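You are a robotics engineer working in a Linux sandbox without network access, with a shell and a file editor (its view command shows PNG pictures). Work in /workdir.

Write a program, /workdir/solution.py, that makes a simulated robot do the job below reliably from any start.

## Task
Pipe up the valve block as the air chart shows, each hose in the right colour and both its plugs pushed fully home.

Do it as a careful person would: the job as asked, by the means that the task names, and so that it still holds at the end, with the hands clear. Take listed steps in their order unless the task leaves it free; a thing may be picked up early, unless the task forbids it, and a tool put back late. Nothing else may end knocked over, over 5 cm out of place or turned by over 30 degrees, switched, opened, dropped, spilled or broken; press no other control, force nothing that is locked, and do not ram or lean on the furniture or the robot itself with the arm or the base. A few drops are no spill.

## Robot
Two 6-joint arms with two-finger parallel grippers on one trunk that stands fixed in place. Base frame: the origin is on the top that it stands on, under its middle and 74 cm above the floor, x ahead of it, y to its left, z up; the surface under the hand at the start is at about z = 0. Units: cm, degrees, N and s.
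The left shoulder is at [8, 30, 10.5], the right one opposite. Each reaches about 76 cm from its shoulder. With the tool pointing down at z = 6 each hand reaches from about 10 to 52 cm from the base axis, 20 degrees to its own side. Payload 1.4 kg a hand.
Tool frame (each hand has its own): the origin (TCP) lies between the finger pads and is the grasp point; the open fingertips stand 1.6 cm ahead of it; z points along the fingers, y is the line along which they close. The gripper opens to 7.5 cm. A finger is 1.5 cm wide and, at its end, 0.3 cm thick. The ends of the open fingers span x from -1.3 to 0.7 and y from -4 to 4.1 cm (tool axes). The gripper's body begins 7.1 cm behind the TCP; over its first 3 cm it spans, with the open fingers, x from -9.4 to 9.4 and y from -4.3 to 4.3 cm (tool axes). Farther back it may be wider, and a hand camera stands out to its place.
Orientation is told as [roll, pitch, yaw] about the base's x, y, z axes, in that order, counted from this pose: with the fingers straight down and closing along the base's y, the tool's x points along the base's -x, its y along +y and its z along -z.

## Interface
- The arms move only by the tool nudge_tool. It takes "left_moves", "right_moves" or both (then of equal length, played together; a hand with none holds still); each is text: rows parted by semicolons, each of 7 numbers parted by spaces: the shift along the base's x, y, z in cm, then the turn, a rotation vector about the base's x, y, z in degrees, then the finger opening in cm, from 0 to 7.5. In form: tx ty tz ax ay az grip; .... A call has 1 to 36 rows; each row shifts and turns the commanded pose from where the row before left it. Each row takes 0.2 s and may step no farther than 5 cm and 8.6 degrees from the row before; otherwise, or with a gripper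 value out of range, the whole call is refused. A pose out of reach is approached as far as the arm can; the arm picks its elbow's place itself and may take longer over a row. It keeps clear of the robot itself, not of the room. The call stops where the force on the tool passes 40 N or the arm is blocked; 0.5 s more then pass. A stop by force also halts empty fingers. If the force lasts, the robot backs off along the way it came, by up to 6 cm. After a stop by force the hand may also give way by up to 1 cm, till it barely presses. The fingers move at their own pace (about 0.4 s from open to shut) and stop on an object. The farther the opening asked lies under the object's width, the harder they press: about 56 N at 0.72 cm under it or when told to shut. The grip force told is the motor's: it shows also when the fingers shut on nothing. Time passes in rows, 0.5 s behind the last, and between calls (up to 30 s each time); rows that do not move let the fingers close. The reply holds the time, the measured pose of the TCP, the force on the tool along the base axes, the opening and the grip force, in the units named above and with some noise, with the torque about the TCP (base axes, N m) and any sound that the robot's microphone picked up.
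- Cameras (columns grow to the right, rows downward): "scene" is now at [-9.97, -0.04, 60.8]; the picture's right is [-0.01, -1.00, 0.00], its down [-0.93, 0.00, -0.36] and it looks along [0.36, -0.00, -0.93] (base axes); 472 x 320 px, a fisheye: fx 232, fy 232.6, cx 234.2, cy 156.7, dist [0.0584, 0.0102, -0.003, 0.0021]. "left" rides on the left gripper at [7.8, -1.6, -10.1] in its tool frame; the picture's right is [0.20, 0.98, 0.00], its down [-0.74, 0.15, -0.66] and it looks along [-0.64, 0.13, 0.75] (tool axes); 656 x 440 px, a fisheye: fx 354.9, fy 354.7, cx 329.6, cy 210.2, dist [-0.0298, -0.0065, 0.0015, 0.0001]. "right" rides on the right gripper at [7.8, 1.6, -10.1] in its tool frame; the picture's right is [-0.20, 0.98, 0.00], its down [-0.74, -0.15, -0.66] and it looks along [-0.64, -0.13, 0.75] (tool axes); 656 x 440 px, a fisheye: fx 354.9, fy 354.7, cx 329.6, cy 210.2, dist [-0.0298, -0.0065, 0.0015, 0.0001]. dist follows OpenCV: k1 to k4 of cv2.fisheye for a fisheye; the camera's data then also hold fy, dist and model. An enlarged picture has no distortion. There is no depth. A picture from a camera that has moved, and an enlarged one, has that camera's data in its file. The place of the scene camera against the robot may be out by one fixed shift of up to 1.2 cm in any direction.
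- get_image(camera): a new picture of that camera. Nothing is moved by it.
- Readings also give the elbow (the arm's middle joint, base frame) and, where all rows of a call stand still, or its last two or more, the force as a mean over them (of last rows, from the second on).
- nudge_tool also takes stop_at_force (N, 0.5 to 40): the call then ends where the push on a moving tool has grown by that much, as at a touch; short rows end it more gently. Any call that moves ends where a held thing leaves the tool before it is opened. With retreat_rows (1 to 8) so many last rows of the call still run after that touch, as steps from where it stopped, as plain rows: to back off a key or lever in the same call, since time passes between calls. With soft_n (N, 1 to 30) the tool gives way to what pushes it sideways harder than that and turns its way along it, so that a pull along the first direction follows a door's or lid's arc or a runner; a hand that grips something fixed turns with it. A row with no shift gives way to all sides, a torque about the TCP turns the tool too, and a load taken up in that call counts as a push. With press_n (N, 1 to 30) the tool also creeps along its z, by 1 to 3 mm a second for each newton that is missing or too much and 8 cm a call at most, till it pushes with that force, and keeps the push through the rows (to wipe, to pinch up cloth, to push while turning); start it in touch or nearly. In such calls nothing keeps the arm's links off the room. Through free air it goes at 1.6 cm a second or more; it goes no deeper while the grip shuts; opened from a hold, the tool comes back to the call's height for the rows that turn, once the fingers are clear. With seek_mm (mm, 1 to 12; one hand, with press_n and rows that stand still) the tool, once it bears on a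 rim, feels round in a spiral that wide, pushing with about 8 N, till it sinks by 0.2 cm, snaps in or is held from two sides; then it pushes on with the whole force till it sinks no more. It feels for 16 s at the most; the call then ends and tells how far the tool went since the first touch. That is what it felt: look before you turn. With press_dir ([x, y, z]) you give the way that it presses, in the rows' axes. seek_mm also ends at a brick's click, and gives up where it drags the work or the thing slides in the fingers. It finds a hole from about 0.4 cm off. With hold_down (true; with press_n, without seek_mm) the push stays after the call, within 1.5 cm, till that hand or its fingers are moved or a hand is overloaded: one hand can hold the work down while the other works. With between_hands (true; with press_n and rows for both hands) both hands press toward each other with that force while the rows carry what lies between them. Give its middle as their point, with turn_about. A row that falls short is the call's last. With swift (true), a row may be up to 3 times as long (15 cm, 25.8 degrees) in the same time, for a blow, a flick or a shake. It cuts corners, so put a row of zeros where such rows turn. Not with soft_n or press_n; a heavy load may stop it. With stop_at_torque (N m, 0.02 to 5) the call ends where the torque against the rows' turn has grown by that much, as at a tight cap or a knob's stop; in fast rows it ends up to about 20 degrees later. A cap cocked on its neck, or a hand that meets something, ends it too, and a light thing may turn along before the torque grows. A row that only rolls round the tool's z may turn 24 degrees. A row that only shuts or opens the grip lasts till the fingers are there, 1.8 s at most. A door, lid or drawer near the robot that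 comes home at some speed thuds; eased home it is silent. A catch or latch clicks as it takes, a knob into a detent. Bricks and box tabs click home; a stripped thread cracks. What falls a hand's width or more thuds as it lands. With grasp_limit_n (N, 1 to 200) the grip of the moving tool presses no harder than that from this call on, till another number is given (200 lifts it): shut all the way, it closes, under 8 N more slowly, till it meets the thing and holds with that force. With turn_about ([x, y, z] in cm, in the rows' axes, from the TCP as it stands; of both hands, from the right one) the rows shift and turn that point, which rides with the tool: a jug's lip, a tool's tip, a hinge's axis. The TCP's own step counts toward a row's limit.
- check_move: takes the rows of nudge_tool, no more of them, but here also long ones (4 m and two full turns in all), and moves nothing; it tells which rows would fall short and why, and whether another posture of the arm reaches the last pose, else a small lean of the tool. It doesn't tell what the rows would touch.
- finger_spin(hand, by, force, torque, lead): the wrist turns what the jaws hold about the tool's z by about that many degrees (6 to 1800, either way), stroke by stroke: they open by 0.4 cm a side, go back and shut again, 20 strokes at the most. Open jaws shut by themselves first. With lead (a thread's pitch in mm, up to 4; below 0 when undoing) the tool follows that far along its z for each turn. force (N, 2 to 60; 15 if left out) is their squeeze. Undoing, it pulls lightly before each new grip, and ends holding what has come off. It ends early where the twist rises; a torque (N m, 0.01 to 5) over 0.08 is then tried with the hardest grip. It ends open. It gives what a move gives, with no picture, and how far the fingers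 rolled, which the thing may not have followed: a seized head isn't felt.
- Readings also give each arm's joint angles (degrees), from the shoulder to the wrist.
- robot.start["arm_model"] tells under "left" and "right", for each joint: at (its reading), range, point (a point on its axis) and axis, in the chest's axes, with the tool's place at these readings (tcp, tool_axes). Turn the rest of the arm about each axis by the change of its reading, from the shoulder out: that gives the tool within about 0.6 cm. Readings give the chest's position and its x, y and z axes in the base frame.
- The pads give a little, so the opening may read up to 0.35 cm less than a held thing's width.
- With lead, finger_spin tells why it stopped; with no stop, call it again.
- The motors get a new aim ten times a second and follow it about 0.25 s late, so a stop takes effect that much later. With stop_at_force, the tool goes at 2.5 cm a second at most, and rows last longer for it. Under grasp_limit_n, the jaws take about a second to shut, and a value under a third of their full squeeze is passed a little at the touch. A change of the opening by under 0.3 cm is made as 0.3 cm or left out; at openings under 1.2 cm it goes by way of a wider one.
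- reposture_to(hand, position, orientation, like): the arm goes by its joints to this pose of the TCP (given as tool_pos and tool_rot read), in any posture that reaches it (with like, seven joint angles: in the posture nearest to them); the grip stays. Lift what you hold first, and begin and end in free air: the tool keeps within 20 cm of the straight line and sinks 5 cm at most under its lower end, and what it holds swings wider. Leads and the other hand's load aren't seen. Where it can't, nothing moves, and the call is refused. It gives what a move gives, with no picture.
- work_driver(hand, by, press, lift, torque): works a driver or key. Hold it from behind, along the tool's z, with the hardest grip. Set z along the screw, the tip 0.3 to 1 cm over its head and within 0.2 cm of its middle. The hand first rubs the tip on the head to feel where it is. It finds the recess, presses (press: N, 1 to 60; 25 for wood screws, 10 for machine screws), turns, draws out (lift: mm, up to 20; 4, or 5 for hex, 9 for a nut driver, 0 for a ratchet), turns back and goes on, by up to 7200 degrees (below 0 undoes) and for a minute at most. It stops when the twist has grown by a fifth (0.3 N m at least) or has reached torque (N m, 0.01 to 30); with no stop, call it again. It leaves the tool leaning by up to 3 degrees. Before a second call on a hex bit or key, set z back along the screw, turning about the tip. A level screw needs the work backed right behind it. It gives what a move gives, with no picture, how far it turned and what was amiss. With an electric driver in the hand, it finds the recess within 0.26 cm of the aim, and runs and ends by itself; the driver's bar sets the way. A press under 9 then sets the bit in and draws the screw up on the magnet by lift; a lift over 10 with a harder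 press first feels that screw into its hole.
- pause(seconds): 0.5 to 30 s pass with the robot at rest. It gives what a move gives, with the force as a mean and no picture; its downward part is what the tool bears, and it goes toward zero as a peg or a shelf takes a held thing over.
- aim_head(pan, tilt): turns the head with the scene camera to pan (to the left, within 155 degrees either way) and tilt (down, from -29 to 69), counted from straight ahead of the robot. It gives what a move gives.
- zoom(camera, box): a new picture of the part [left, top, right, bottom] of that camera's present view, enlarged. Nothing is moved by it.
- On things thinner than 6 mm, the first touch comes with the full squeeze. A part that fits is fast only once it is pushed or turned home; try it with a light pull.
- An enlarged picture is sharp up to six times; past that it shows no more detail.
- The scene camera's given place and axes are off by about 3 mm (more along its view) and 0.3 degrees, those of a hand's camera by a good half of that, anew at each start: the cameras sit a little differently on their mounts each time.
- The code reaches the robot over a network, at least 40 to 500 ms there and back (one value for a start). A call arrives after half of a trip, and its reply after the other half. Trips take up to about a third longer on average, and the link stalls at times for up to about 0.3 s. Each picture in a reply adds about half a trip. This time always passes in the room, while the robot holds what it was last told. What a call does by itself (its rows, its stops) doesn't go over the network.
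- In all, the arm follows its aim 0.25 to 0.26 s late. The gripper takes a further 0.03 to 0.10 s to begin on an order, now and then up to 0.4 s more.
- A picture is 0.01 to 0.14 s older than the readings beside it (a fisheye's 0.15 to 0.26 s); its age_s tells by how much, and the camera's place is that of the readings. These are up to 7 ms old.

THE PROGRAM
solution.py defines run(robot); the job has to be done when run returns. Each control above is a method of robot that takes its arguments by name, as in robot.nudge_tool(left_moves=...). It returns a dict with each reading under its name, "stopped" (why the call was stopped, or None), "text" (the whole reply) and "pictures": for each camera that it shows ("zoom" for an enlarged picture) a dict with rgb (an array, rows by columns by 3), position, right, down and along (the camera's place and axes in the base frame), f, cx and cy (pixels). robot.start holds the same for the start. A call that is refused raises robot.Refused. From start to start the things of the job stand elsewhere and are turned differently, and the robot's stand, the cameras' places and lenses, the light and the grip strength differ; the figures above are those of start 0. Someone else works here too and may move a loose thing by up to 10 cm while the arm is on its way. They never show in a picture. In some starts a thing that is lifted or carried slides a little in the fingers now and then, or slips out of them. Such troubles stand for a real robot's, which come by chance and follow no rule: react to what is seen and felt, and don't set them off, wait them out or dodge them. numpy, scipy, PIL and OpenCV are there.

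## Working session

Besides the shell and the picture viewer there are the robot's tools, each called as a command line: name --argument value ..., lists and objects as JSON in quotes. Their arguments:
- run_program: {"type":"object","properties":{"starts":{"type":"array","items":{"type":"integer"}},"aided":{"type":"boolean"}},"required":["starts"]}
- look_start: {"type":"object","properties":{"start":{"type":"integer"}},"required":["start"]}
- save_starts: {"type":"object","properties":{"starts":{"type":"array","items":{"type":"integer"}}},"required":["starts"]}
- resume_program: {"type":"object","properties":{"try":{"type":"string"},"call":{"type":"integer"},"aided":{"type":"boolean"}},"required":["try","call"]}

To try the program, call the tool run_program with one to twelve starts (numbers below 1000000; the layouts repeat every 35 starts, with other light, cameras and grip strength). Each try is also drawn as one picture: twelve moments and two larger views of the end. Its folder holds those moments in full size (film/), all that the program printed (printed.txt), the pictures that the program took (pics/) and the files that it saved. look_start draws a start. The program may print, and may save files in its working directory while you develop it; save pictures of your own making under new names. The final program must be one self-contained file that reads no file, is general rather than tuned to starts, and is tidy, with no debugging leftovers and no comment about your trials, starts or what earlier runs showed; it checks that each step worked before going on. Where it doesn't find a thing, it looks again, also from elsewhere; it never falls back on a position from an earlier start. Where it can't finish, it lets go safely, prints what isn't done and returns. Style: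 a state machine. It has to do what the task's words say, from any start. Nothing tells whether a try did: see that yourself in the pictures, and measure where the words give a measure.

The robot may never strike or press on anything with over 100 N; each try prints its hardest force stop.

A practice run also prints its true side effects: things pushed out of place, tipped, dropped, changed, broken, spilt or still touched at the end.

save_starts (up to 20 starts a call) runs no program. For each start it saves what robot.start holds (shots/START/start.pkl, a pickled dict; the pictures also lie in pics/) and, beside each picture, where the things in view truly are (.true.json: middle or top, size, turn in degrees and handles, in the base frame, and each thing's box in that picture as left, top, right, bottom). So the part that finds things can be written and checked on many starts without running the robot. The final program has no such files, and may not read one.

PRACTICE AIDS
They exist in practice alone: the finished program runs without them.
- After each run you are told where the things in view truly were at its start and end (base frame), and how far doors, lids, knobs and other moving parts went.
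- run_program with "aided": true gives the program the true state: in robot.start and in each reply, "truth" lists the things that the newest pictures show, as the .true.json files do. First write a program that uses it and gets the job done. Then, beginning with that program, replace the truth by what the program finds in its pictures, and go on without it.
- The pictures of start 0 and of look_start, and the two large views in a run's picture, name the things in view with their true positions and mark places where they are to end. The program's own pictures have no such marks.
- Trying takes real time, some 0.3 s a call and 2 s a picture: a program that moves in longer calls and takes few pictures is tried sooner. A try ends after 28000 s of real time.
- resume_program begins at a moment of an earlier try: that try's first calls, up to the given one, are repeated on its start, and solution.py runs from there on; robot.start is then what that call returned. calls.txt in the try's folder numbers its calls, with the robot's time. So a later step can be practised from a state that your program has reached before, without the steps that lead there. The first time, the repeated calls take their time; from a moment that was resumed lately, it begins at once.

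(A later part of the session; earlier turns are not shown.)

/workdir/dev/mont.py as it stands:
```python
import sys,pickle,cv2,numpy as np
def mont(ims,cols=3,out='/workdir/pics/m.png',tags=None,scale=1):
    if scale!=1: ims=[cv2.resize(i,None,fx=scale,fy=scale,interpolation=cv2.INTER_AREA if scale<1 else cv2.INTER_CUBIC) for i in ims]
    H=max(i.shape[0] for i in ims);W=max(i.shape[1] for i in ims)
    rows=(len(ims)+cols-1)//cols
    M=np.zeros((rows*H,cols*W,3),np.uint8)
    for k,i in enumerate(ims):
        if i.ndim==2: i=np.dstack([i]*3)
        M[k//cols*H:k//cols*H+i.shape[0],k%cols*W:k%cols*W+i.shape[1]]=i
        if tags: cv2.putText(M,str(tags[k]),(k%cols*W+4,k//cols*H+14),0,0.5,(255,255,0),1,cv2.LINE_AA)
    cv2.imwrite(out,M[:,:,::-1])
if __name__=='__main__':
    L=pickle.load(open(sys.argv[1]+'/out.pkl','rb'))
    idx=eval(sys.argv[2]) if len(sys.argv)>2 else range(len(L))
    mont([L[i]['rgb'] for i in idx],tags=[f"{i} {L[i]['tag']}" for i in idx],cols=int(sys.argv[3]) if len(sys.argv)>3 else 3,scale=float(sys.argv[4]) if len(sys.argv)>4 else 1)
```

```bash
cd /workdir/dev; cat src/p2* src/p3*
```

```text
# ---------------------------------------------------------------- the jig

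FACE_STEP = 0.04
SEARCH_REACH = 6.0
FACE_SPANS = [(15.0, 27.5), (-10.2, 10.2), (-25.5, -15.5), (-36.0, -31.0)]
CHART_DOWN = -np.array([np.sin(np.radians(CHART_TILT)), 0.0, np.cos(np.radians(CHART_TILT))])


def port_point(port):
    return LEFT * PORT_Y[port]


def mosaic(pictures, points):
    """Colours at points, each from the picture that has it farthest from its edge."""
    colours = np.zeros(points.shape, np.float32)
    best = np.zeros(points.shape[:-1])
    for picture in pictures:
        pixels = picture.pixels(points)
        depth = np.minimum(pixels, picture.size - 1 - pixels).min(axis=-1)
        better = depth > best
        colours[better], best[better] = lookup(picture.rgb, pixels[better]), depth[better]
    return colours


def find_jig_roughly(pictures):
    """The jig's pose from its row of blue rings on brass nuts, or None."""
    step = 0.15
    points = sheet(np.array([39.0, 0.0, PORT_Z]), LEFT, AHEAD, 62.0, 12.0, step)
    rgb = blur(mosaic(pictures, points), 0.7)
    rings = blur(ring_blue(rgb) * (1 - hose_blue(rgb)), 2.5)
    nuts = np.roll(blur(brass(rgb), 2.5), -round(1.3 / step), axis=0)
    fittings = np.sqrt(np.minimum(rings, 0.4) * np.minimum(nuts, 0.3))
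    best = (0.0, None)
    for yaw, scale in itertools.product(np.arange(-12, 12.1, 0.5), (0.98, 1.0, 1.02)):
        offsets = np.rint(PORT_Y[:, None] * heading(yaw + 90.0)[:2] * scale / step).astype(int)
        score = sum(np.roll(fittings, -offset, axis=(0, 1)) for offset in offsets) / len(PORT_Y)
        if score.max() > best[0]:
            best = (score.max(), Pose(points.reshape(-1, 3)[score.argmax()], spin(UP * yaw)))
    return best[1] if best[0] > 0.1 else None


def bore_scores(rgb, step):
    """How much each place of a square-on picture looks like the mouth of a free fitting."""
    radius = np.linalg.norm(sheet(np.zeros(3), AHEAD, LEFT, 0.64, 0.64, step), axis=-1)
    mask = (radius < 0.64).astype(np.float32)
    ring = ramp(radius, BORE_R - 0.04, BORE_R + 0.04).astype(np.float32)
    blueness = blur(rgb[..., 2] - 0.5 * (rgb[..., 0] + rgb[..., 1]), 0.8)
    scores = cv2.matchTemplate(blueness, ring, cv2.TM_CCOEFF_NORMED, mask=mask)
    blue_share = cv2.matchTemplate(ring_blue(blur(rgb, 0.8)), ring * mask, cv2.TM_CCORR)
    return np.nan_to_num(scores, posinf=0, neginf=0) * ramp(blue_share / (ring * mask).sum(), 0.1, 0.4)


def find_bore(picture, camera, port, reach):
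    """Where a fitting's mouth shows on its own plane for a camera pose in the jig's frame."""
    points = sheet(port_point(port), -LEFT, -UP, reach + 0.64, reach + 0.64, FACE_STEP)
    scores = bore_scores(picture.colours(points, camera), FACE_STEP)
    place, score = best_match(scores)
    shift = (place - (np.array(scores.shape[::-1]) - 1) / 2) * FACE_STEP
    return port_point(port) - shift[0] * LEFT - shift[1] * UP, score


def refine_jig(pictures, jig):
    """The jig's pose in the head camera's frame from the mouths of all fittings, or None."""
    for reach in (0.9, 0.3):
        seen = []
        for port in range(len(PORT_Y)):
            picture = best_view(pictures, jig.place(port_point(port)))
            point, score = find_bore(picture, jig.inverse() @ picture.pose, port, reach)
            if score > 0.45:
                seen.append((port, picture, picture.pixels(jig.place(point))))
        if len(seen) < 7:
            return None

        def pose(v):
            return Pose(v[:3], spin(UP * v[3]))

        def misfit(v):
            return np.concatenate([picture.pixels(pose(v).place(port_point(port))) - pixel
                                   for port, picture, pixel in seen])

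        fit = least_squares(misfit, np.append(jig.pos, bearing(jig.rot[:, 0])), loss="soft_l1")
        jig = pose(fit.x)
    return jig if np.median(np.abs(fit.fun)) < 1.0 else None


@dataclass
class Landmark:
    """A patch of lettering on an upright plane of the jig, as the head camera saw it."""
    centre: np.ndarray
    down: np.ndarray
    step: float
    patch: np.ndarray

    def scores(self, picture, camera, reach):
        cells = round(reach / self.step)
        if not picture.inside(picture.pixels(self.centre, camera), 8):
            return np.zeros((2 * cells + 1,) * 2, np.float32)
        half = (len(self.patch) // 2 + cells) * self.step
        view = picture.colours(sheet(self.centre, -LEFT, self.down, half, half, self.step), camera)
        return cv2.matchTemplate(blur(brightness(view), 1.0), self.patch, cv2.TM_CCOEFF_NORMED)

    def find(self, picture, camera, reach):
        scores = self.scores(picture, camera, reach)
        place, score = best_match(scores)
        shift = (place - (np.array(scores.shape[::-1]) - 1) / 2) * self.step
        return self.centre - shift[0] * LEFT + shift[1] * self.down, score


def pick_landmarks(pictures, jig, points, down, step, half, spacing):
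    """Patches of a plane whose pattern pins them down both ways."""
    grey = blur(brightness(mosaic(pictures, jig.place(points))), 0.6)
    contrast = np.sqrt(np.maximum(cv2.cornerMinEigenVal(np.log(grey + 10), 2 * half - 3), 0))
    free = np.zeros(grey.shape, np.uint8)
    free[half:-half, half:-half] = contrast[half:-half, half:-half] > 0.45 * contrast.max()
    marks = []
    while free.any():
        row, column = np.unravel_index((contrast * free).argmax(), grey.shape)
        patch = grey[row - half:row + half + 1, column - half:column + half + 1]
        marks.append(Landmark(points[row, column], down, step, patch))
        cv2.circle(free, (int(column), int(row)), round(spacing / step), 0, -1)
    return marks


def face_landmarks(pictures, jig):
    marks = []
    for low, high in FACE_SPANS:
        points = sheet(np.array([FACE_X, (low + high) / 2, 2.55]), -LEFT, -UP, (high - low) / 2, 1.45, FACE_STEP)
        marks += pick_landmarks(pictures, jig, points, -UP, FACE_STEP, 17, 0.9)
    return marks


def chart_landmarks(picture, jig):
    points = sheet(CHART_FOOT - 7.5 * CHART_DOWN, -LEFT, CHART_DOWN, 20.5, 7.3, 0.1)
    return pick_landmarks([picture], jig, points, CHART_DOWN, 0.1, 17, 3.0)


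def camera_guesses(picture, guess, face_marks):
    """Shifts of a guessed camera pose that bring much of the lettering into place, best first."""
    near = [mark for mark in face_marks if abs(mark.centre[1] - guess.pos[1]) < 14.0]
    scores = [ndimage.maximum_filter(mark.scores(picture, guess, SEARCH_REACH), 17) for mark in near]
    votes = blur(ramp(np.array(scores), 0.55, 0.9).sum(axis=0), 4.0)
    for _ in range(4):
        place, _ = best_match(votes)
        cv2.circle(votes, place.astype(int).tolist(), round(1.2 / FACE_STEP), 0.0, -1)
        shift = (place - (len(votes) - 1) / 2) * FACE_STEP
        yield guess.shifted(shift[0] * LEFT + shift[1] * UP)


def fit_camera(picture, guess, face_marks, chart_marks):
    """A hand camera's true pose in the jig's frame, and how many marks on the block bear it out."""
    near = [mark for mark in face_marks if abs(mark.centre[1] - guess.pos[1]) < 19.0]
    ports = [port for port in range(len(PORT_Y)) if abs(PORT_Y[port] - guess.pos[1]) < 19.0]
    camera, pivot, values = guess, guess.place([0.0, 0.0, 14.0]), np.zeros(6)

    def pose(v):
        return guess.turned(v[3:], pivot).shifted(v[:3])

    for face_reach, chart_reach in ((0.9, None), (0.6, 2.5), (0.2, 0.6)):
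        found = [(mark.centre, *mark.find(picture, camera, face_reach), 0.75) for mark in near]
        found += [(port_point(port), *find_bore(picture, camera, port, face_reach), 0.55) for port in ports]
        on_face = sum(score > needed for _, _, score, needed in found)
        if chart_reach:
            found += [(mark.centre, *mark.find(picture, camera, chart_reach), 0.75) for mark in chart_marks]
        if on_face < 3:
            return guess, 0
        matches = [(point, seen) for point, seen, score, needed in found if score > needed]
        points, seen = np.array(matches).swapaxes(0, 1)
        pixels = picture.pixels(seen, camera)

        def misfit(v):
            return np.concatenate([(picture.pixels(points, pose(v)) - pixels).ravel(), v[:3] / 4.0, v[3:] / 12.0])

        for scale in (3.0, 0.7):
            values = least_squares(misfit, values, loss="cauchy", f_scale=scale).x
        camera = pose(values)
    good = points[:on_face][np.linalg.norm(picture.pixels(points, camera) - pixels, axis=1)[:on_face] < 1.2]
    return camera, len(good) if len(good) and np.ptp(good[:, 1]) > 3.5 else 0


# ---------------------------------------------------------------- the chart

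@dataclass
class Line:
    """One line of the chart: a hose colour and the two fittings that it joins."""
    colour: str
    ports: tuple


def last_word(cell):
    """The last word in a cell of the chart, with a margin of a fifth of its height."""
    ink = cell < 0.5 * (np.median(cell) + cell.min())
    columns, rows = np.flatnonzero(ink.any(axis=0)), np.flatnonzero(ink.any(axis=1))
    if len(rows) < 10 or len(columns) < 10:
        return None
    first = columns[np.diff(columns).argmax() + 1]
    word = cell[rows[0]:rows[-1] + 1, first:columns[-1] + 1]
    return np.pad(word, len(word) // 5, constant_values=np.median(cell))


def label_likeness(word, label):
    """How well a word, at whatever size, matches the middle of a fitting's label."""
    best = 0.0
    for height in np.arange(1.2, 2.1, 0.05):
        scale = height / FACE_STEP / len(word)
        scaled = blur(cv2.resize(word, None, fx=scale, fy=scale, interpolation=cv2.INTER_AREA), 1.0)
        top, left = (np.array(label.shape) - scaled.shape) // 2 - 6
        if min(top, left) > 0:
            best = max(best, cv2.matchTemplate(label[top:-top, left:-left], scaled, cv2.TM_CCOEFF_NORMED).max())
    return best


def read_chart(chart, faces, jig):
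    """The chart's lines, by matching its words to the fittings' labels; None if unreadable."""
    labels = [blur(brightness(mosaic(faces, jig.place(
        sheet(np.array([FACE_X, y, 2.05]), -LEFT, -UP, 3.2, 1.4, FACE_STEP)))), 0.6) for y in PORT_Y]

    def cut(y, height, half_width, half_height):
        centre = CHART_FOOT + y * LEFT - height * CHART_DOWN
        return chart.colours(jig.place(sheet(centre, -LEFT, CHART_DOWN, half_width, half_height, 0.05)))

    ends = []
    for ports, y, half_width in ((VALVE_PORTS, 13.15, 6.1), (OTHER_PORTS, -12.8, 6.5)):
        words = [last_word(brightness(cut(y, height, half_width, 1.35))) for height in CHART_ROWS]
        if any(word is None for word in words):
            return None
        likeness = np.array([[label_likeness(word, labels[port]) for port in ports] for word in words])
        rows, picks = linear_sum_assignment(-likeness)
        read_chart.debug = getattr(read_chart, "debug", []) + [likeness]  # DEV
        if likeness[rows, picks].min() < 0.55:
            return None
        ends.append([ports[pick] for pick in picks])
    colours = [hose_colour(cut(0.4, height - 0.45, 5.0, 0.25)) for height in CHART_ROWS]
    return [Line(colour, tuple(sorted(ports))) for colour, *ports in zip(colours, *ends)]


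# ---------------------------------------------------------------- plugs, close up

@dataclass(eq=False)
class Plug:
    colour: str
    middle: np.ndarray
    axis: np.ndarray
    score: float = 0.0
    port: int = None

    def at(self, back):
        """The point of its axis that lies so far behind the tip."""
        return self.middle + (PLUG_LENGTH / 2 - back) * self.axis

    def moved(self, pose):
        return Plug(self.colour, pose.place(self.middle), pose.rot @ self.axis, self.score)

    def same_as(self, other):
        if self.port is not None or other.port is not None:
            return self.port == other.port
        both_seen = self.score > 0 and other.score > 0
        return both_seen and np.linalg.norm(self.middle - other.middle) < 1.5 and self.axis @ other.axis > 0.9


BODY_EDGE, COLLAR_EDGE, ANY_EDGE = range(3)


def rim(back, radius, angles, outward, kind):
    return [(back, radius, angle, outward, kind) for angle in angles]


def flanks(backs, radius, kind):
    return [(back, radius, angle, 0, kind) for back in backs for angle in (-87, 87)]


COLLAR_OUTLINE = (rim(COLLAR_FRONT, COLLAR_R, range(-80, 81, 10), 1, COLLAR_EDGE)
                  + rim(PLUG_LENGTH, COLLAR_R, range(95, 266, 10), -1, COLLAR_EDGE))
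LOOSE_OUTLINE = np.array(COLLAR_OUTLINE + flanks(np.linspace(1.8, 3.7, 10), BODY_R, BODY_EDGE)
                         + rim(BODY_FRONT, BODY_R, range(-80, 81, 10), 1, BODY_EDGE)
                         + rim(0.12, STEM_R, range(-75, 76, 30), 1, ANY_EDGE)
                         + flanks((0.3, 0.6), STEM_R, ANY_EDGE))
HELD_OUTLINE = np.array(COLLAR_OUTLINE + rim(PLUG_LENGTH, COLLAR_R, range(-55, 56, 10), 1, COLLAR_EDGE))


class PlugFinder:
    """Fits the outline of a plug, seen from behind and above, to the edges in a picture."""

    def __init__(self, picture, colour, outline):
        self.picture, self.colour, self.outline = picture, colour, outline
        faint = (colour == "white") & (np.abs(outline[:, 2] - 180) < 60)
        self.kinds = np.where(faint, ANY_EDGE, outline[:, 4]).astype(int)
        self.random = np.random.default_rng(0)

    def layers(self, sigma):
        rgb = blur(self.picture.rgb, sigma)
        light = np.log(brightness(rgb) + 12)
        tint = (rgb[..., 2] - rgb[..., 0]) / (np.median(brightness(rgb)) * 0.4 + brightness(rgb) + 8)
        collar = {"blue": tint, "orange": -tint, "white": 0.7 * light}[self.colour]
        return np.dstack([-light, 0.7 * collar, light]).astype(np.float32)

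    def edges(self, middles, axes):
        """Points of the outline for many poses, and the outward normals there."""
        back, radius, angle, outward, _ = self.outline.T[..., None]
        eye = self.picture.pose.pos
        middles, axes = middles[:, None], axes[:, None]
        side = unit(np.cross(axes, eye - middles))
        radial = np.cos(np.radians(angle)) * np.cross(side, axes) + np.sin(np.radians(angle)) * side
        points = middles + (PLUG_LENGTH / 2 - back) * axes + radius * radial
        tangent = np.where(outward == 0, axes, np.cross(axes, radial))
        normals = unit(np.cross(tangent, points - eye))
        return points, normals * np.sign((normals * radial).sum(axis=-1, keepdims=True))

    def contrasts(self, layers, inner, outer):
        step = (lookup(layers, inner) - lookup(layers, outer))[..., np.arange(len(self.kinds)), self.kinds]
        step = np.where(self.kinds == ANY_EDGE, 0.7 * np.abs(step), step)
        return step / (np.abs(step) + 0.2)

    def straddle(self, middles, axes, gap):
        points, normals = self.edges(middles, axes)
        return self.picture.pixels(points - gap * normals), self.picture.pixels(points + gap * normals)

    def search(self, guess, reach, turns):
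        """The best pose on a grid of shifts across the view and turns about the vertical."""
        eye, gap = self.picture.pose, 0.12
        depth = eye.local(guess.middle)[2]
        scale = self.picture.focal[0] / depth
        layers = self.layers(0.05 * scale)
        shifts = sheet(np.zeros(3), AHEAD, LEFT, reach, reach, 0.1).reshape(-1, 3)
        shifts = shifts[np.linalg.norm(shifts, axis=1) <= reach]
        offsets = shifts[:, None, :2] * scale
        best = Plug(self.colour, guess.middle, guess.axis, -1.0)
        for turn in turns:
            axis = spin(UP * turn) @ guess.axis
            inner, outer = self.straddle(guess.middle[None], axis[None], gap)
            scores = self.contrasts(layers, inner + offsets, outer + offsets).mean(axis=1)
            if scores.max() > best.score:
                best = Plug(self.colour, guess.middle + eye.rot @ shifts[scores.argmax()], axis, scores.max())
        return best

    def refine(self, plug, depth_spread, turn_spread):
        """Climbs to the best fit in all five freedoms, with ever finer edges."""
        ray = unit(plug.middle - self.picture.pose.pos)
        side = unit(np.cross(plug.axis, ray))
        frame = np.array([side, np.cross(ray, side), ray])
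        scale = self.picture.focal[0] / np.linalg.norm(plug.middle - self.picture.pose.pos)

        def poses(v):
            axes = unit(plug.axis + v[:, 3:4] * side + v[:, 4:5] * np.cross(side, plug.axis))
            return plug.at(3.5) + v[:, :3] @ frame + (3.5 - PLUG_LENGTH / 2) * axes, axes

        mean = np.zeros(5)
        spread = np.diag([0.1, 0.1, depth_spread, np.radians(turn_spread), np.radians(turn_spread)]) ** 2
        for gap in (0.1, 0.06, 0.035, 0.025):
            layers = self.layers(max(0.4 * gap * scale, 1.0))
            for _ in range(4):
                trials = self.random.multivariate_normal(mean, spread, 160)
                scores = self.contrasts(layers, *self.straddle(*poses(trials), gap)).mean(axis=1)
                elite = trials[np.argsort(-scores)[:20]]
                spread = 0.4 * spread + 0.6 * (elite - mean).T @ (elite - mean) / len(elite)
                mean = elite.mean(axis=0)
        middles, axes = poses(mean[None])
        score = self.contrasts(self.layers(0.02 * scale), *self.straddle(middles, axes, 0.05)).mean()
        return Plug(self.colour, middles[0], axes[0], float(score))


def sight_loose_plug(picture, guess, reach):
    finder = PlugFinder(picture, guess.colour, LOOSE_OUTLINE)
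    return finder.refine(finder.search(guess, reach, range(-18, 19, 6)), 0.7, 6.0)


def sight_held_plug(picture, guess, hinge, spread):
    """The jaws leave a plug free to slide and to pitch about `hinge`: its collar shows where it
    is, and the edges of its nose how it is pitched."""
    collar = PlugFinder(picture, guess.colour, HELD_OUTLINE)
    plug = collar.refine(collar.search(guess, 1.1, [0]), 0.5, 0.0)
    between_jaws = np.arange(2.0, 63.0, 2.0) * np.sign((picture.pose.pos - plug.middle) @ hinge)
    pitches = np.arange(-16.0, 12.01, 0.1)
    turns = spin(pitches[:, None] * hinge)
    level = unit(guess.axis - (guess.axis @ hinge) * hinge)
    pivot = plug.at((COLLAR_FRONT + PLUG_LENGTH) / 2)
    nose = np.array(rim(BODY_FRONT, BODY_R, between_jaws, 1, BODY_EDGE))
    points, _ = PlugFinder(picture, guess.colour, nose).edges((pivot + COLLAR_FRONT / 2 * level)[None], level[None])
    points = pivot + (points - pivot) @ turns.swapaxes(1, 2)
    strip = lookup(blur(picture.rgb, 1.0), picture.pixels(points))
    slope = np.gradient(ndimage.gaussian_filter(np.log(strip + 15), (1.5, 0.8, 0)), axis=0)
    edge = np.linalg.norm(slope - ndimage.median_filter(slope, (25, 1, 1)), axis=-1)
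    edge[ndimage.maximum_filter(ring_blue(strip) + brass(strip), (15, 5)) > 0.6] = 0.0
    evidence = (edge / (edge + 0.02)).mean(axis=1)
    best = np.argmax(evidence - 0.02 * (pitches / spread) ** 2)
    sight_held_plug.debug = (pitches, evidence, best, nose)  # DEV
    axis = turns[best] @ level
    plug = collar.refine(Plug(guess.colour, pivot + COLLAR_FRONT / 2 * axis, axis), 0.15, 0.0)
    return Plug(guess.colour, plug.middle, axis, plug.score)


def collar_colour(picture, plug):
    face = np.array(rim(PLUG_LENGTH, 0.42, range(0, 360, 10), 1, COLLAR_EDGE))
    points, _ = PlugFinder(picture, plug.colour, face).edges(plug.middle[None], plug.axis[None])
    return hose_colour(picture.colours(points))


def plug_in_port(jig, port, colour, depth):
    return Plug(colour, jig.place(port_point(port) + (depth - PLUG_LENGTH / 2) * AHEAD), jig.rot[:, 0], 1.0, port)


def seated_depth(picture, jig, port, colour):
    """How deep a plug sits in a fitting, from where its collar shows; None if there is none."""
    home = plug_in_port(jig, port, colour, HOME_DEPTH)
    finder = PlugFinder(picture, colour, np.array(COLLAR_OUTLINE))
    shifts = sheet(-0.6 * AHEAD, LEFT, AHEAD, 0.3, 1.0, 0.02).reshape(-1, 3)
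    middles = home.middle + shifts @ jig.rot.T
    edges = finder.straddle(middles, np.broadcast_to(home.axis, middles.shape), 0.12)
    scores = finder.contrasts(finder.layers(0.9), *edges).mean(axis=1)
    seated_depth.debug = scores.max()  # DEV
    return HOME_DEPTH + shifts[scores.argmax(), 0] if scores.max() > 0.41 else None
```

```bash
cd /workdir/dev; cat seq.sh; cat replay.py; cat m1.py; cat m2.py; cat s1.py; cat s4.py
```

```text
for d in ../runs/$1; do echo -n "$(basename $d) "; grep -o "MOVE [a-z]* [0-9.]* [a-z]* [a-z]*\|SNAG\|look_again" $d/log.txt | awk '{ if($1=="SNAG") printf "! "; else if($1=="look_again") printf "."; else printf "%s%s%s ", toupper(substr($2,1,1)), substr($4,1,1), substr($5,1,1)}'; echo; done
"""replays the surveys of runs through the present map_hoses and planner"""
from lib import *
import re
LINES=[Line('white',(4,9)),Line('blue',(1,2)),Line('blue',(0,3)),Line('orange',(5,8)),Line('orange',(6,7))]
class FakeRig:
    outline=Rig.outline
def survey(r,k,earlier):
    v=r.surveys[k]; P=[r.pic(i) for i in range(v['pic']-2,v['pic']+1)]; t=TableMap(P,np.array([22,2,0]),23,64); jig=Pose(*v['jig'])
    f=FakeRig(); f.reading=r.pics[v['pic']]['read']; t.blank(f.outline())
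    seated=[Plug(*p) for h in v['hoses'] for p in h['plugs'] if p[4] is not None]
    return t,P,jig,seated,map_hoses(t,jig,LINES,seated,earlier)
def truth(r,k):
    v=r.surveys[k]; T={}
    for p in r.pics[v['pic']-2:v['pic']+1]:
        for t in p['truth'] or []:
            if 'plug' in t['name']: T[tuple(t['centre'])]=t['name'].split()[0]
    return T
def one(name,plan=True):
    r=Run(name); earlier={c:[] for c in COLOURS}; out=[]
    for k in range(min(len(r.surveys),28)):
        t,P,jig,seated,H=survey(r,k,earlier); T=truth(r,k); msg=[]
        for h in H:
            if h.verdict<1 and h.loose(): msg.append('unsure-'+h.colour[0])
            for p in h.loose():
                d=min([np.linalg.norm(np.array(c)[:2]-p.middle[:2]) for c,n in T.items() if n==p.colour and c[2]<4]+[99])
                if T and (d>2 or not p.score): msg.append('%s(%.0f,%.0f) s%.2f d%.1f'%(p.colour[0],*p.middle[:2],p.score,d))
        if len(H)<5: msg.append('only %d'%len(H))
        m=None
        if plan:
            t0=time.time(); m=Planner(Room(jig,t,[p.port for p in seated]),LINES,H,[],0).next_move()
            m=('%s %.1f %s %s (%.0f,%.0f) %s %s %.1fs'%(m.kind,m.cost,m.side,m.plug.colour,*m.plug.middle[:2],m.port,m.style if m.kind=='fit' else '%s>%s %s'%(m.grip.pos[:2],m.goal.pos[:2],tool_angles(m.grip.rot).round()),time.time()-t0)) if m else 'NONE'
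        out.append('%s %2d n%d %s   %s'%(name[4:],k,len(seated),m,' ; '.join(msg)))
    return out
if __name__=='__main__':
    import multiprocessing as mp
    names=sorted(d[14:] for d in glob.glob('/workdir/runs/'+sys.argv[1]))
    with mp.Pool(2) as pool:
        for o in pool.imap(one,names): print('\n'.join(o))
from lib import *
r=Run(sys.argv[1]); ks=eval(sys.argv[2])
print([v['pic'] for v in r.surveys])
ims=[r.map(k) for k in ks]
cv2.imwrite('/workdir/pics/m.png',np.vstack(ims)[...,::-1])
from lib import *
ims=[]
for name,k in eval(sys.argv[1]):
    im=Run(name).map(k)[:, 200:1080].copy(); cv2.putText(im,'%s %d'%(name,k),(5,450),0,0.7,(255,255,0),2); ims.append(im)
if len(ims)%2: ims.append(ims[0]*0)
cv2.imwrite('/workdir/pics/m.png',np.vstack([np.hstack(ims[i:i+2]) for i in range(0,len(ims),2)])[...,::-1])
from replay import *
r=Run('017_start47'); earlier={c:[] for c in COLOURS}
t,P,jig,seated,H=survey(r,16,earlier); room=Room(jig,t,[p.port for p in seated]); pl=Planner(room,LINES,H,[],0)
print(jig.pos)
for hose,plug,port,bias in pl.wanted():
    print('plug',plug.middle,port,'fits',len(list(pl.fits(hose,plug,port))),'places',len(pl.resting_places(hose,plug,port)),'shifts',len(list(pl.shifts(hose,plug,port))))
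    path=hose.path_from(plug)
    for index in range(4,44,4):
        o=[]
        for roll in (0,-12,12,-22,22):
          best=-9
          for side,flip,lean in itertools.product(SIDES,(0,180),(8,25)):
            yaw=bearing(path[index-2]-path[index+2])+flip; rot=tool_axes(yaw,lean,roll); g=Pose(np.append(path[index][:2],-0.45)-rot@FINGER_END,rot)
            if joint_margin(side,g)>3: best=max(best,room.clearance(side,g))
          o.append(best)
        print(index,path[index],np.array(o))
    for m in sorted(pl.shifts(hose,plug,port),key=lambda m:m.cost)[:8]:
        print(m.cost,m.side,m.grip.pos,tool_angles(m.grip.rot),room.way_across(m.side,m.grip,m.goal) is not None,room.way_in(m.side,m.grip) is not None)
from lib import *
import re
vec=lambda s:np.array([float(x) for x in s.replace(',',' ').split()]); rows=[]
for d in sorted(glob.glob('/workdir/runs/01[67]_*')):
    name=d[14:]; L=open(d+'/log.txt').read().split('\n'); pn=lambda l:int(l.split()[2][1:-1]); r=Run(name)
    for i,l in enumerate(L):
        if 'MOVE shift' not in l: continue
        j=next(j for j in range(i+1,len(L)) if 'STATE check_fittings' in L[j]); seg=L[i:j]
        if any('SNAG' in x for x in seg): continue
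        k=next(k for k,v in enumerate(r.surveys) if v['pic']==pn(l))
        def pose_before(tag):
            a=next(a for a,x in enumerate(seg) if 'STATE '+tag in x); m=re.search(r'n \d+ \[([^]]*)\] \[([^]]*)\]',seg[a-1])
            return Pose(vec(m.group(1)),Rotation.from_euler('xyz',vec(m.group(2)),degrees=True).as_matrix()@TOOL_DOWN)
        A,B=pose_before('shift'),pose_before('release'); mid=vec(re.search(r'\[([^]]*)\]',l.split('MOVE')[1]).group(1)); colour=l.split()[7]
        h=min(r.surveys[k]['hoses'],key=lambda h:min(np.linalg.norm(p[1]-mid) for p in h['plugs'])); p=min(h['plugs'],key=lambda p:np.linalg.norm(p[1]-mid))
        if not p[3]: continue
        P=Plug(*p); rigid=P.moved(B@A.inverse())
        cands=[Plug(*q) for hh in r.surveys[k+1]['hoses'] for q in hh['plugs'] if q[0]==colour and q[4] is None and q[3]]
        if not cands: continue
        Q=min(cands,key=lambda q:np.linalg.norm(q.middle-(P.middle+rigid.middle)/2))
        s=np.linalg.norm((P.middle-A.pos)[:2]); u=unit((rigid.middle-B.pos)*[1,1,0]); v=np.cross(UP,u)
        rows.append([s,(rigid.middle-P.middle)@u,(rigid.middle-P.middle)@v,(Q.middle-P.middle)@u,(Q.middle-P.middle)@v,wrap(bearing(rigid.axis)-bearing(P.axis)),wrap(bearing(Q.axis)-bearing(P.axis)),colour=='white'])
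R=np.array(rows); np.save('shiftrows.npy',R)
for lo,hi in((0,7),(7,11),(11,15),(15,19),(19,30)):
    S=R[(R[:,0]>lo)&(R[:,0]<=hi)]
    f=lambda a,b:'gain %.2f res %.1f (rms %.1f)'%((a@b)/(a@a),np.std(b-a*(a@b)/(a@a)),np.sqrt(np.mean(a*a)))
    print(lo,hi,len(S),'along',f(S[:,1],S[:,3]),'| across',f(S[:,2],S[:,4]),'| turn',f(S[:,5],S[:,6]), 'mean along diff %.1f'%np.mean(S[:,3]-S[:,1]))
```

```bash
cd /workdir/dev; bash seq.sh '018_*' | cut -c1-900; bash seq.sh '017_*' | cut -c1-600
```

```text
018_start18 Flb Flb Fro Fro Fro Slo Slo Slo Slo Slo Slo Slo Flb Slo Slo Slo Slo Slo Slo Slo Slo Frw Slb Flb Sro Fro Slw Slw Slw Slw Plb Slw Slw Slw ! Slw ! Slw ! Srw ! Plb Slw ! Slw ! Slw ! Slw ! Slw ! Slw ! Slw ! Slw Frw ! Frw 
018_start35 Fro Fro Flb Flb Fro Slo Fro Flw ! Flb Flb Srw Slw Slw Srw Frw Slw Frw 
018_start38 Flb Flb Fro Fro Fro Sro Sro Fro Flb Flb Srw Flw Srw Srw Frw 
018_start46 Flb Flb Fro Fro Fro Sro Slo Slo Slo Slo Slo Slo Flb Slo Slo Slo Slo Slo Slo Slo Frw Frw Slo Slo Slo Slo Slo Slo Slo Slo Slo Slo Slo Slo Slo Slo Slo Slo Slo Slo Slo Slo Slo Slo Slo Slo Slo Slo Slo Slo Slo Slo Slo Slo Slo Slo Slo Slo Slo Slo 
018_start47 Fro Fro Fro Slo Slo Fro Frw Frw Flb Flb Flb Slb Flb 
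018_start48 Fro Fro Frw Frw Flb Slb Flb Flb Slb Slb Flb Fro Slo Sro Fro 
018_start49 Flb Flb Fro Fro Flb Flb Flw ! Fro Fro Slw Flw .................................................
018_start51 Fro Fro Fro Sro Fro Flb ! Flb Flb Flb Slb Flb Slw Flw Slw Srw ! Srw Srw Srw ! Slw Slw Slw Slw Slw Srw Srw ! Slw Slw Slw Slw Slw ! Plb Slw ! Slw Slw Slw Slw Slw Slw Srw Slw Srw Slw Slw Srw Frw 
018_start52 Fro Sro Fro Fro Fro Flb Flb Flb Slb Flb Slw Frw Slw Frw 
018_start76 Fro Sro Fro Flb Flb Fro Fro Frw Slw Slw Frw Flb ! Slb Flb Srb ! Srb Flb 
018_start81 Flb Flb Fro Fro Fro Sro Slo Slo Slo Slo Slo Slo Flb Slo Slo Slo Slo Slo Slo Slo Frw Frw Sro Srb Flb Sro Sro Fro 
018_start82 Fro Fro Fro Slo Slo Fro Frw Frw Flb Flb Flb Slb Flb 
017_start0 Fro Fro Flb Flb Fro Slo Fro Flw ! Flb Flb Slw ! Slw Slw Flw Frw 
017_start14 Flb Flb Fro Fro Flb Flb Flw ! Fro Flo Slw Slw ! Slw Flw Slw Srw Frw 
017_start15 Flb Flb Flb Flb Flw Srw Frw Fro Slo Fro Fro Sro Sro Fro 
017_start16 Fro Fro Flb Slb Flb Flb Slb Slb Slb Flb Frw Frw Fro Sro Fro 
017_start17 Fro Sro Fro ! Slo Sro Fro Fro Fro Flb Flb Flb Slb Flb Slw Frw Slw Slw Srw Frw 
017_start18 Flb Flb Fro Fro Fro Sro Sro Sro Fro Slw ! Flb ! Frw Slw Srw Frw Slb Flb Slb Flb ! Slb Slb Flb ! Flb ! Srb Slb Flb ! Flb 
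017_start19 Flb Flb Flb Flb Fro Sro Fro Fro Sro ! Slo Fro Frw Slw Slw Frw 
017_start2 Fro Fro Fro Slo Fro Flb Flb Flb Flb Slw Flw Slw Slw Frw 
017_start38 Flb Flb Fro Fro Fro Sro Sro Fro Flb Flb Slw Slw Flw Slw Slw ! Slw Srw Srw Frw 
017_start41 Fro Sro Fro Flb Flb Fro Sro Fro Frw Slw Slw Srw Frw Flb Slb Flb 
017_start46 Flb Flb Fro Fro Fro Sro Sro Sro Sro Sro Sro Slo Plo Slo Slo Slo Sro Fro Frw Frw Flb Slb Flb ! Flb 
017_start47 Fro Sro ! Plo Sro ! Sro Slo ! Slo Fro Fro Fro Frw Frw Flb Flb ..............................................
```

```bash
cd /workdir/dev; cat lib.py; python m2.py "[('018_start46',4),('018_start46',5),('018_start46',6),('018_start46',7),('018_start46',24),('018_start46',25)]"; grep "MOVE" ../runs/018_start46/log.txt | head -14 | cut -c1-230;  grep "MOVE" ../runs/017_start46/log.txt | head -18 | cut -c1-230
```

```text
import glob,pickle,sys,time
sys.path.insert(0,'/workdir/dev')
from mont import mont
def note(*a): pass
for _f in sorted(glob.glob('/workdir/dev/src/p*.py')): exec(compile(open(_f).read(),_f,'exec'))
np.set_printoptions(precision=2,suppress=True,linewidth=170)
def load(r): return pickle.load(open(glob.glob('/workdir/runs/'+r)[0]+'/out.pkl','rb'))
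def u8(i,g=1.): return (255*np.clip(i/255,0,1)**g).astype(np.uint8)
def draw_plug(pic,plug,outline,half=170,g=0.6):
    im=u8(pic.rgb,g).copy(); pts,_=PlugFinder(pic,plug.colour,outline).edges(plug.middle[None],plug.axis[None])
    for q in pic.pixels(pts[0]): cv2.circle(im,tuple((q*8).astype(int)),9,(0,255,0),-1,cv2.LINE_AA,3)
    c=pic.pixels(plug.at(2.7)); 
    return cv2.getRectSubPix(im,(2*half,2*half),(float(c[0]),float(c[1])))
def tool_of(p):
    h=p['cam']; rd=p['read']
    return Pose(np.array(rd[h+'_tool_pos']),Rotation.from_euler('xyz',rd[h+'_tool_rot'],degrees=True).as_matrix()@TOOL_DOWN)
def true_plugs(truth):
    out=[]
    for k,t in enumerate(truth):
        if 'plug' in t['name']: out.append((t['name'].split()[0],np.array(t['centre'])))
    return out
def draw_map(table,pics,hoses=(),plugs=()):
    im=u8(mosaic(pics,table.points),0.8).copy()
    px=lambda p:tuple((((table.flat(np.asarray(p))-table.points[0,0])[1::-1]/MAP_STEP)*8).astype(int))
    for k,h in enumerate(hoses):
        for q in h.path: cv2.circle(im,px(q),12,[(0,255,0),(255,0,255),(0,255,255),(255,255,0),(255,0,0)][k%5],-1,cv2.LINE_AA,3)
    for p in plugs:
        cv2.line(im,px(p.at(0)),px(p.at(4.5)),(255,0,0),1,cv2.LINE_AA,3); cv2.circle(im,px(p.at(0)),20,(255,0,0),-1,cv2.LINE_AA,3)
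    return np.ascontiguousarray(im[::-1,::-1])
class Run:
    def __init__(s,r):
        s.dir=glob.glob('/workdir/runs/'+r)[0]; d=pickle.load(open(s.dir+'/rec.pkl','rb')); s.pics=d['pics']; s.surveys=d['surveys']
        s.files=sorted([f for f in glob.glob(s.dir+'/pics/*.png') if not f.split('/')[-1].startswith('000')],key=lambda f:int(f.split('/')[-1].split('_')[0]))
    def raw(s,i):
        p=dict(s.pics[i]); p['rgb']=cv2.imread(s.files[i])[...,::-1]; return p
    def pic(s,i):
        p=s.raw(i); g=None
        if p['kind']=='zoom':
            j=next((j for j in range(i,-1,-1) if s.pics[j]['kind']==p['cam']),None)
            if j is not None: g=Picture(s.raw(j)).gains
        P=Picture(p,g)
        if p['cam']=='scene' and s.surveys: P.pose=P.pose.shifted(s.surveys[0]['shift'])
        return P
    def show(s,idx,cols=3,scale=1,g=0.7,out='/workdir/pics/m.png'):
        mont([u8(s.pic(i).rgb,g) for i in idx],cols,out,['%d %s'%(i,s.pics[i]['tag']) for i in idx],scale)
    def map(s,k):
        v=s.surveys[k]; P=[s.pic(i) for i in range(v['pic']-2,v['pic']+1)]; t=TableMap(P,np.array([22,2,0]),23,64)
        H=[Hose([Plug(*p) for p in h['plugs']],h['path']) for h in v['hoses']]
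        return draw_map(t,P,H,[p for h in H for p in h.plugs])
def marks_of(r):
    P=[r.pic(i) for i in range(1,8)]; jig=Pose(*r.surveys[0]['jig'])
    return jig,face_landmarks(P[3:6],jig),chart_landmarks(P[6],jig)
def tool_pose(r,i):
    side=r.pics[i]['cam']; return tool_of(r.pics[i])
[14 10s p10] MOVE fit 0.08 left blue [28.93  8.85  0.7 ] -97.50 port 2 (0, 0) grip [29.16 10.62  1.57] [-97.5  38.    0. ] goal [30.07  8.15  5.37]
[61 90s p30] MOVE fit 0.18 left blue [27.34 37.53  0.7 ] 75.00 port 1 (0, 0) grip [26.88 35.81  1.57] [75. 38.  0.] goal [30.08 18.15  5.37]
[138 204s p63] MOVE fit 0.97 right orange [31.4   0.35  0.7 ] 90.00 port 5 (0, -14) grip [31.19 -1.43  1.54] [ 90.  38. -14.] goal [30.06 -3.85  5.37]
[207 307s p92] MOVE fit 0.23 right orange [ 29.07 -31.48   0.7 ] -60.00 port 8 (0, 0) grip [ 28.19 -29.94   1.57] [-60.  38.  -0.] goal [ 30.05 -22.85   5.37]
[251 381s p111] MOVE fit 0.08 right orange [22.27  5.48  0.7 ] 60.00 port 6 (0, 0) grip [21.39  3.94  1.57] [60. 38.  0.] goal [30.06 -7.85  5.37]
[298 463s p131] MOVE shift 10.41 right orange [ 12.19 -32.11   0.7 ] -112.50 port None (0.0, 0.0) grip [ 21.02 -14.32   1.18] [50.96  8.    0.  ] goal [25.46 -5.36  2.08]
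[317 511s p138] MOVE shift 4.32 left orange [ 10.92 -23.08   0.7 ] -120.00 port None (0.0, 0.0) grip [ 13.57 -18.49   1.13] [-118.54   25.      0.  ] goal [18.58 -9.84  2.03]
[336 563s p145] MOVE shift 4.41 left orange [ 11.07 -23.84   0.7 ] -127.50 port None (0.0, 0.0) grip [ 14.42 -18.29   1.13] [-118.54   25.      0.  ] goal [19.63 -9.75  2.03]
[355 614s p152] MOVE shift 4.67 left orange [ 11.47 -24.64   0.7 ] -127.50 port None (0.0, 0.0) grip [ 15.45 -18.23   1.13] [-120.04   25.      0.  ] goal [20.75 -9.75  2.03]
[374 666s p159] MOVE shift 4.51 left orange [ 12.12 -24.68   0.7 ] -120.00 port None (0.0, 0.0) grip [ 15.76 -18.21   1.13] [-115.54   25.      0.  ] goal [20.68 -9.51  2.03]
[393 716s p166] MOVE shift 4.67 left orange [ 12.52 -25.28   0.7 ] -120.00 port None (0.0, 0.0) grip [ 16.14 -18.55   1.13] [-114.04   25.      0.  ] goal [20.92 -9.77  2.03]
[412 766s p173] MOVE shift 4.31 left orange [ 10.87 -23.44   0.7 ] -127.50 port None (0.0, 0.0) grip [ 14.49 -18.13   1.13] [-120.04   25.      0.  ] goal [20.17 -9.9   2.03]
[431 816s p180] MOVE fit 0.04 left blue [11.26 -1.73  0.7 ] -105.00 port 3 (0, 0) grip [11.72 -0.01  1.57] [-105.   38.    0.] goal [30.07  4.15  5.37]
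[479 900s p200] MOVE shift 4.30 left orange [ 10.87 -23.44   0.7 ] -127.50 port None (0.0, 0.0) grip [ 14.52 -18.1    1.13] [-120.04   25.      0.  ] goal [20.21 -9.88  2.03]
[14 10s p10] MOVE fit 0.08 left blue [28.93  8.85  0.7 ] -97.50 port 2 (0, 0) grip [29.16 10.62  1.57] [-97.5  38.    0. ] goal [30.04  8.15  5.37]
[61 90s p30] MOVE fit 0.18 left blue [26.74 37.53  0.7 ] 75.00 port 1 (0, 0) grip [26.28 35.81  1.57] [75. 38.  0.] goal [30.05 18.15  5.37]
[107 169s p50] MOVE fit 0.97 right orange [31.4   0.35  0.7 ] 90.00 port 5 (0, -14) grip [31.19 -1.43  1.54] [ 90.  38. -14.] goal [30.03 -3.85  5.37]
[151 244s p68] MOVE fit 0.23 right orange [ 29.47 -31.28   0.7 ] -60.00 port 8 (0, 0) grip [ 28.59 -29.74   1.57] [-60.  38.  -0.] goal [ 30.01 -22.85   5.37]
[195 319s p87] MOVE fit 0.08 right orange [22.21  5.71  0.7 ] 67.50 port 6 (0, 0) grip [21.53  4.07  1.57] [67.5 38.   0. ] goal [30.02 -7.85  5.37]
[242 401s p106] MOVE shift 7.64 right orange [ 12.86 -32.33   0.7 ] -105.00 port None (0.0, 0.0) grip [ 21.02 -14.37   1.18] [50.94  8.    0.  ] goal [ 23.35 -16.94   2.08]
[259 444s p113] MOVE shift 5.60 right orange [ 16.46 -32.93   0.7 ] -105.00 port None (0.0, 0.0) grip [ 21.56 -13.4    1.18] [62.94  8.    0.  ] goal [ 22.57 -16.79   2.08]
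[276 486s p120] MOVE shift 3.87 right orange [ 18.06 -32.93   0.7 ] -105.00 port None (0.0, 0.0) grip [ 21.46 -18.87   1.18] [71.94  8.    0.  ] goal [ 24.98 -18.61   2.08]
[293 529s p127] MOVE shift 5.29 right orange [ 16.06 -29.93   0.7 ] -105.00 port None (0.0, 0.0) grip [ 21.01 -10.62   1.18] [73.45  8.    0.  ] goal [ 22.23 -18.07   2.08]
[310 575s p134] MOVE shift 4.87 right orange [ 18.39 -32.71   0.7 ] -112.50 port None (0.0, 0.0) grip [ 21.44 -21.44   1.18] [71.94  8.    0.  ] goal [ 21.03 -22.68   2.08]
[327 619s p141] MOVE shift 4.43 right orange [ 18.86 -33.73   0.7 ] -105.00 port None (0.0, 0.0) grip [ 21.69 -18.66   1.18] [73.43  8.    0.  ] goal [ 24.92 -22.54   2.08]
[344 662s p148] MOVE shift 5.56 left orange [ 20.53 -33.15   0.7 ] -97.50 port None (0.0, 0.0) grip [ 21.81 -16.36   1.13] [-97.57  25.     0.  ] goal [ 23.75 -16.63   2.03]
[361 707s p155] MOVE push 0.00 left orange [36.86 -7.86  4.5 ] -0.06 port 6 (0.0, 0.0) grip [35.08 -7.86  5.37] [-0.06 38.    0.  ] goal None
[395 766s p169] MOVE shift 4.99 left orange [ 19.93 -30.55   0.7 ] -97.50 port None (0.0, 0.0) grip [ 21.48 -10.24   1.13] [-102.06   25.      0.  ] goal [ 22.82 -14.61   2.03]
[412 811s p176] MOVE shift 5.18 left orange [ 20.6  -31.75   0.7 ] -90.00 port None (0.0, 0.0) grip [ 21.71 -13.81   1.13] [-94.56  25.     0.  ] goal [ 23.28 -14.16   2.03]
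[429 854s p183] MOVE shift 5.90 left orange [ 19.8  -30.15   0.7 ] -90.00 port None (0.0, 0.0) grip [21.75 -8.85  1.13] [-112.55   25.      0.  ] goal [22.35 -9.27  2.03]
[446 897s p190] MOVE shift 2.85 right orange [ 16.73 -27.95   0.7 ] -97.50 port None (0.0, 0.0) grip [ 17.15 -19.85   1.18] [88.44  8.    0.  ] goal [ 23.99 -24.41   2.08]
[463 944s p197] MOVE fit 0.18 right orange [ 26.54 -31.33   0.7 ] -75.00 port 7 (0, 0) grip [ 26.08 -29.61   1.57] [-75.  38.   0.] goal [ 30.01 -17.85   5.37]
```

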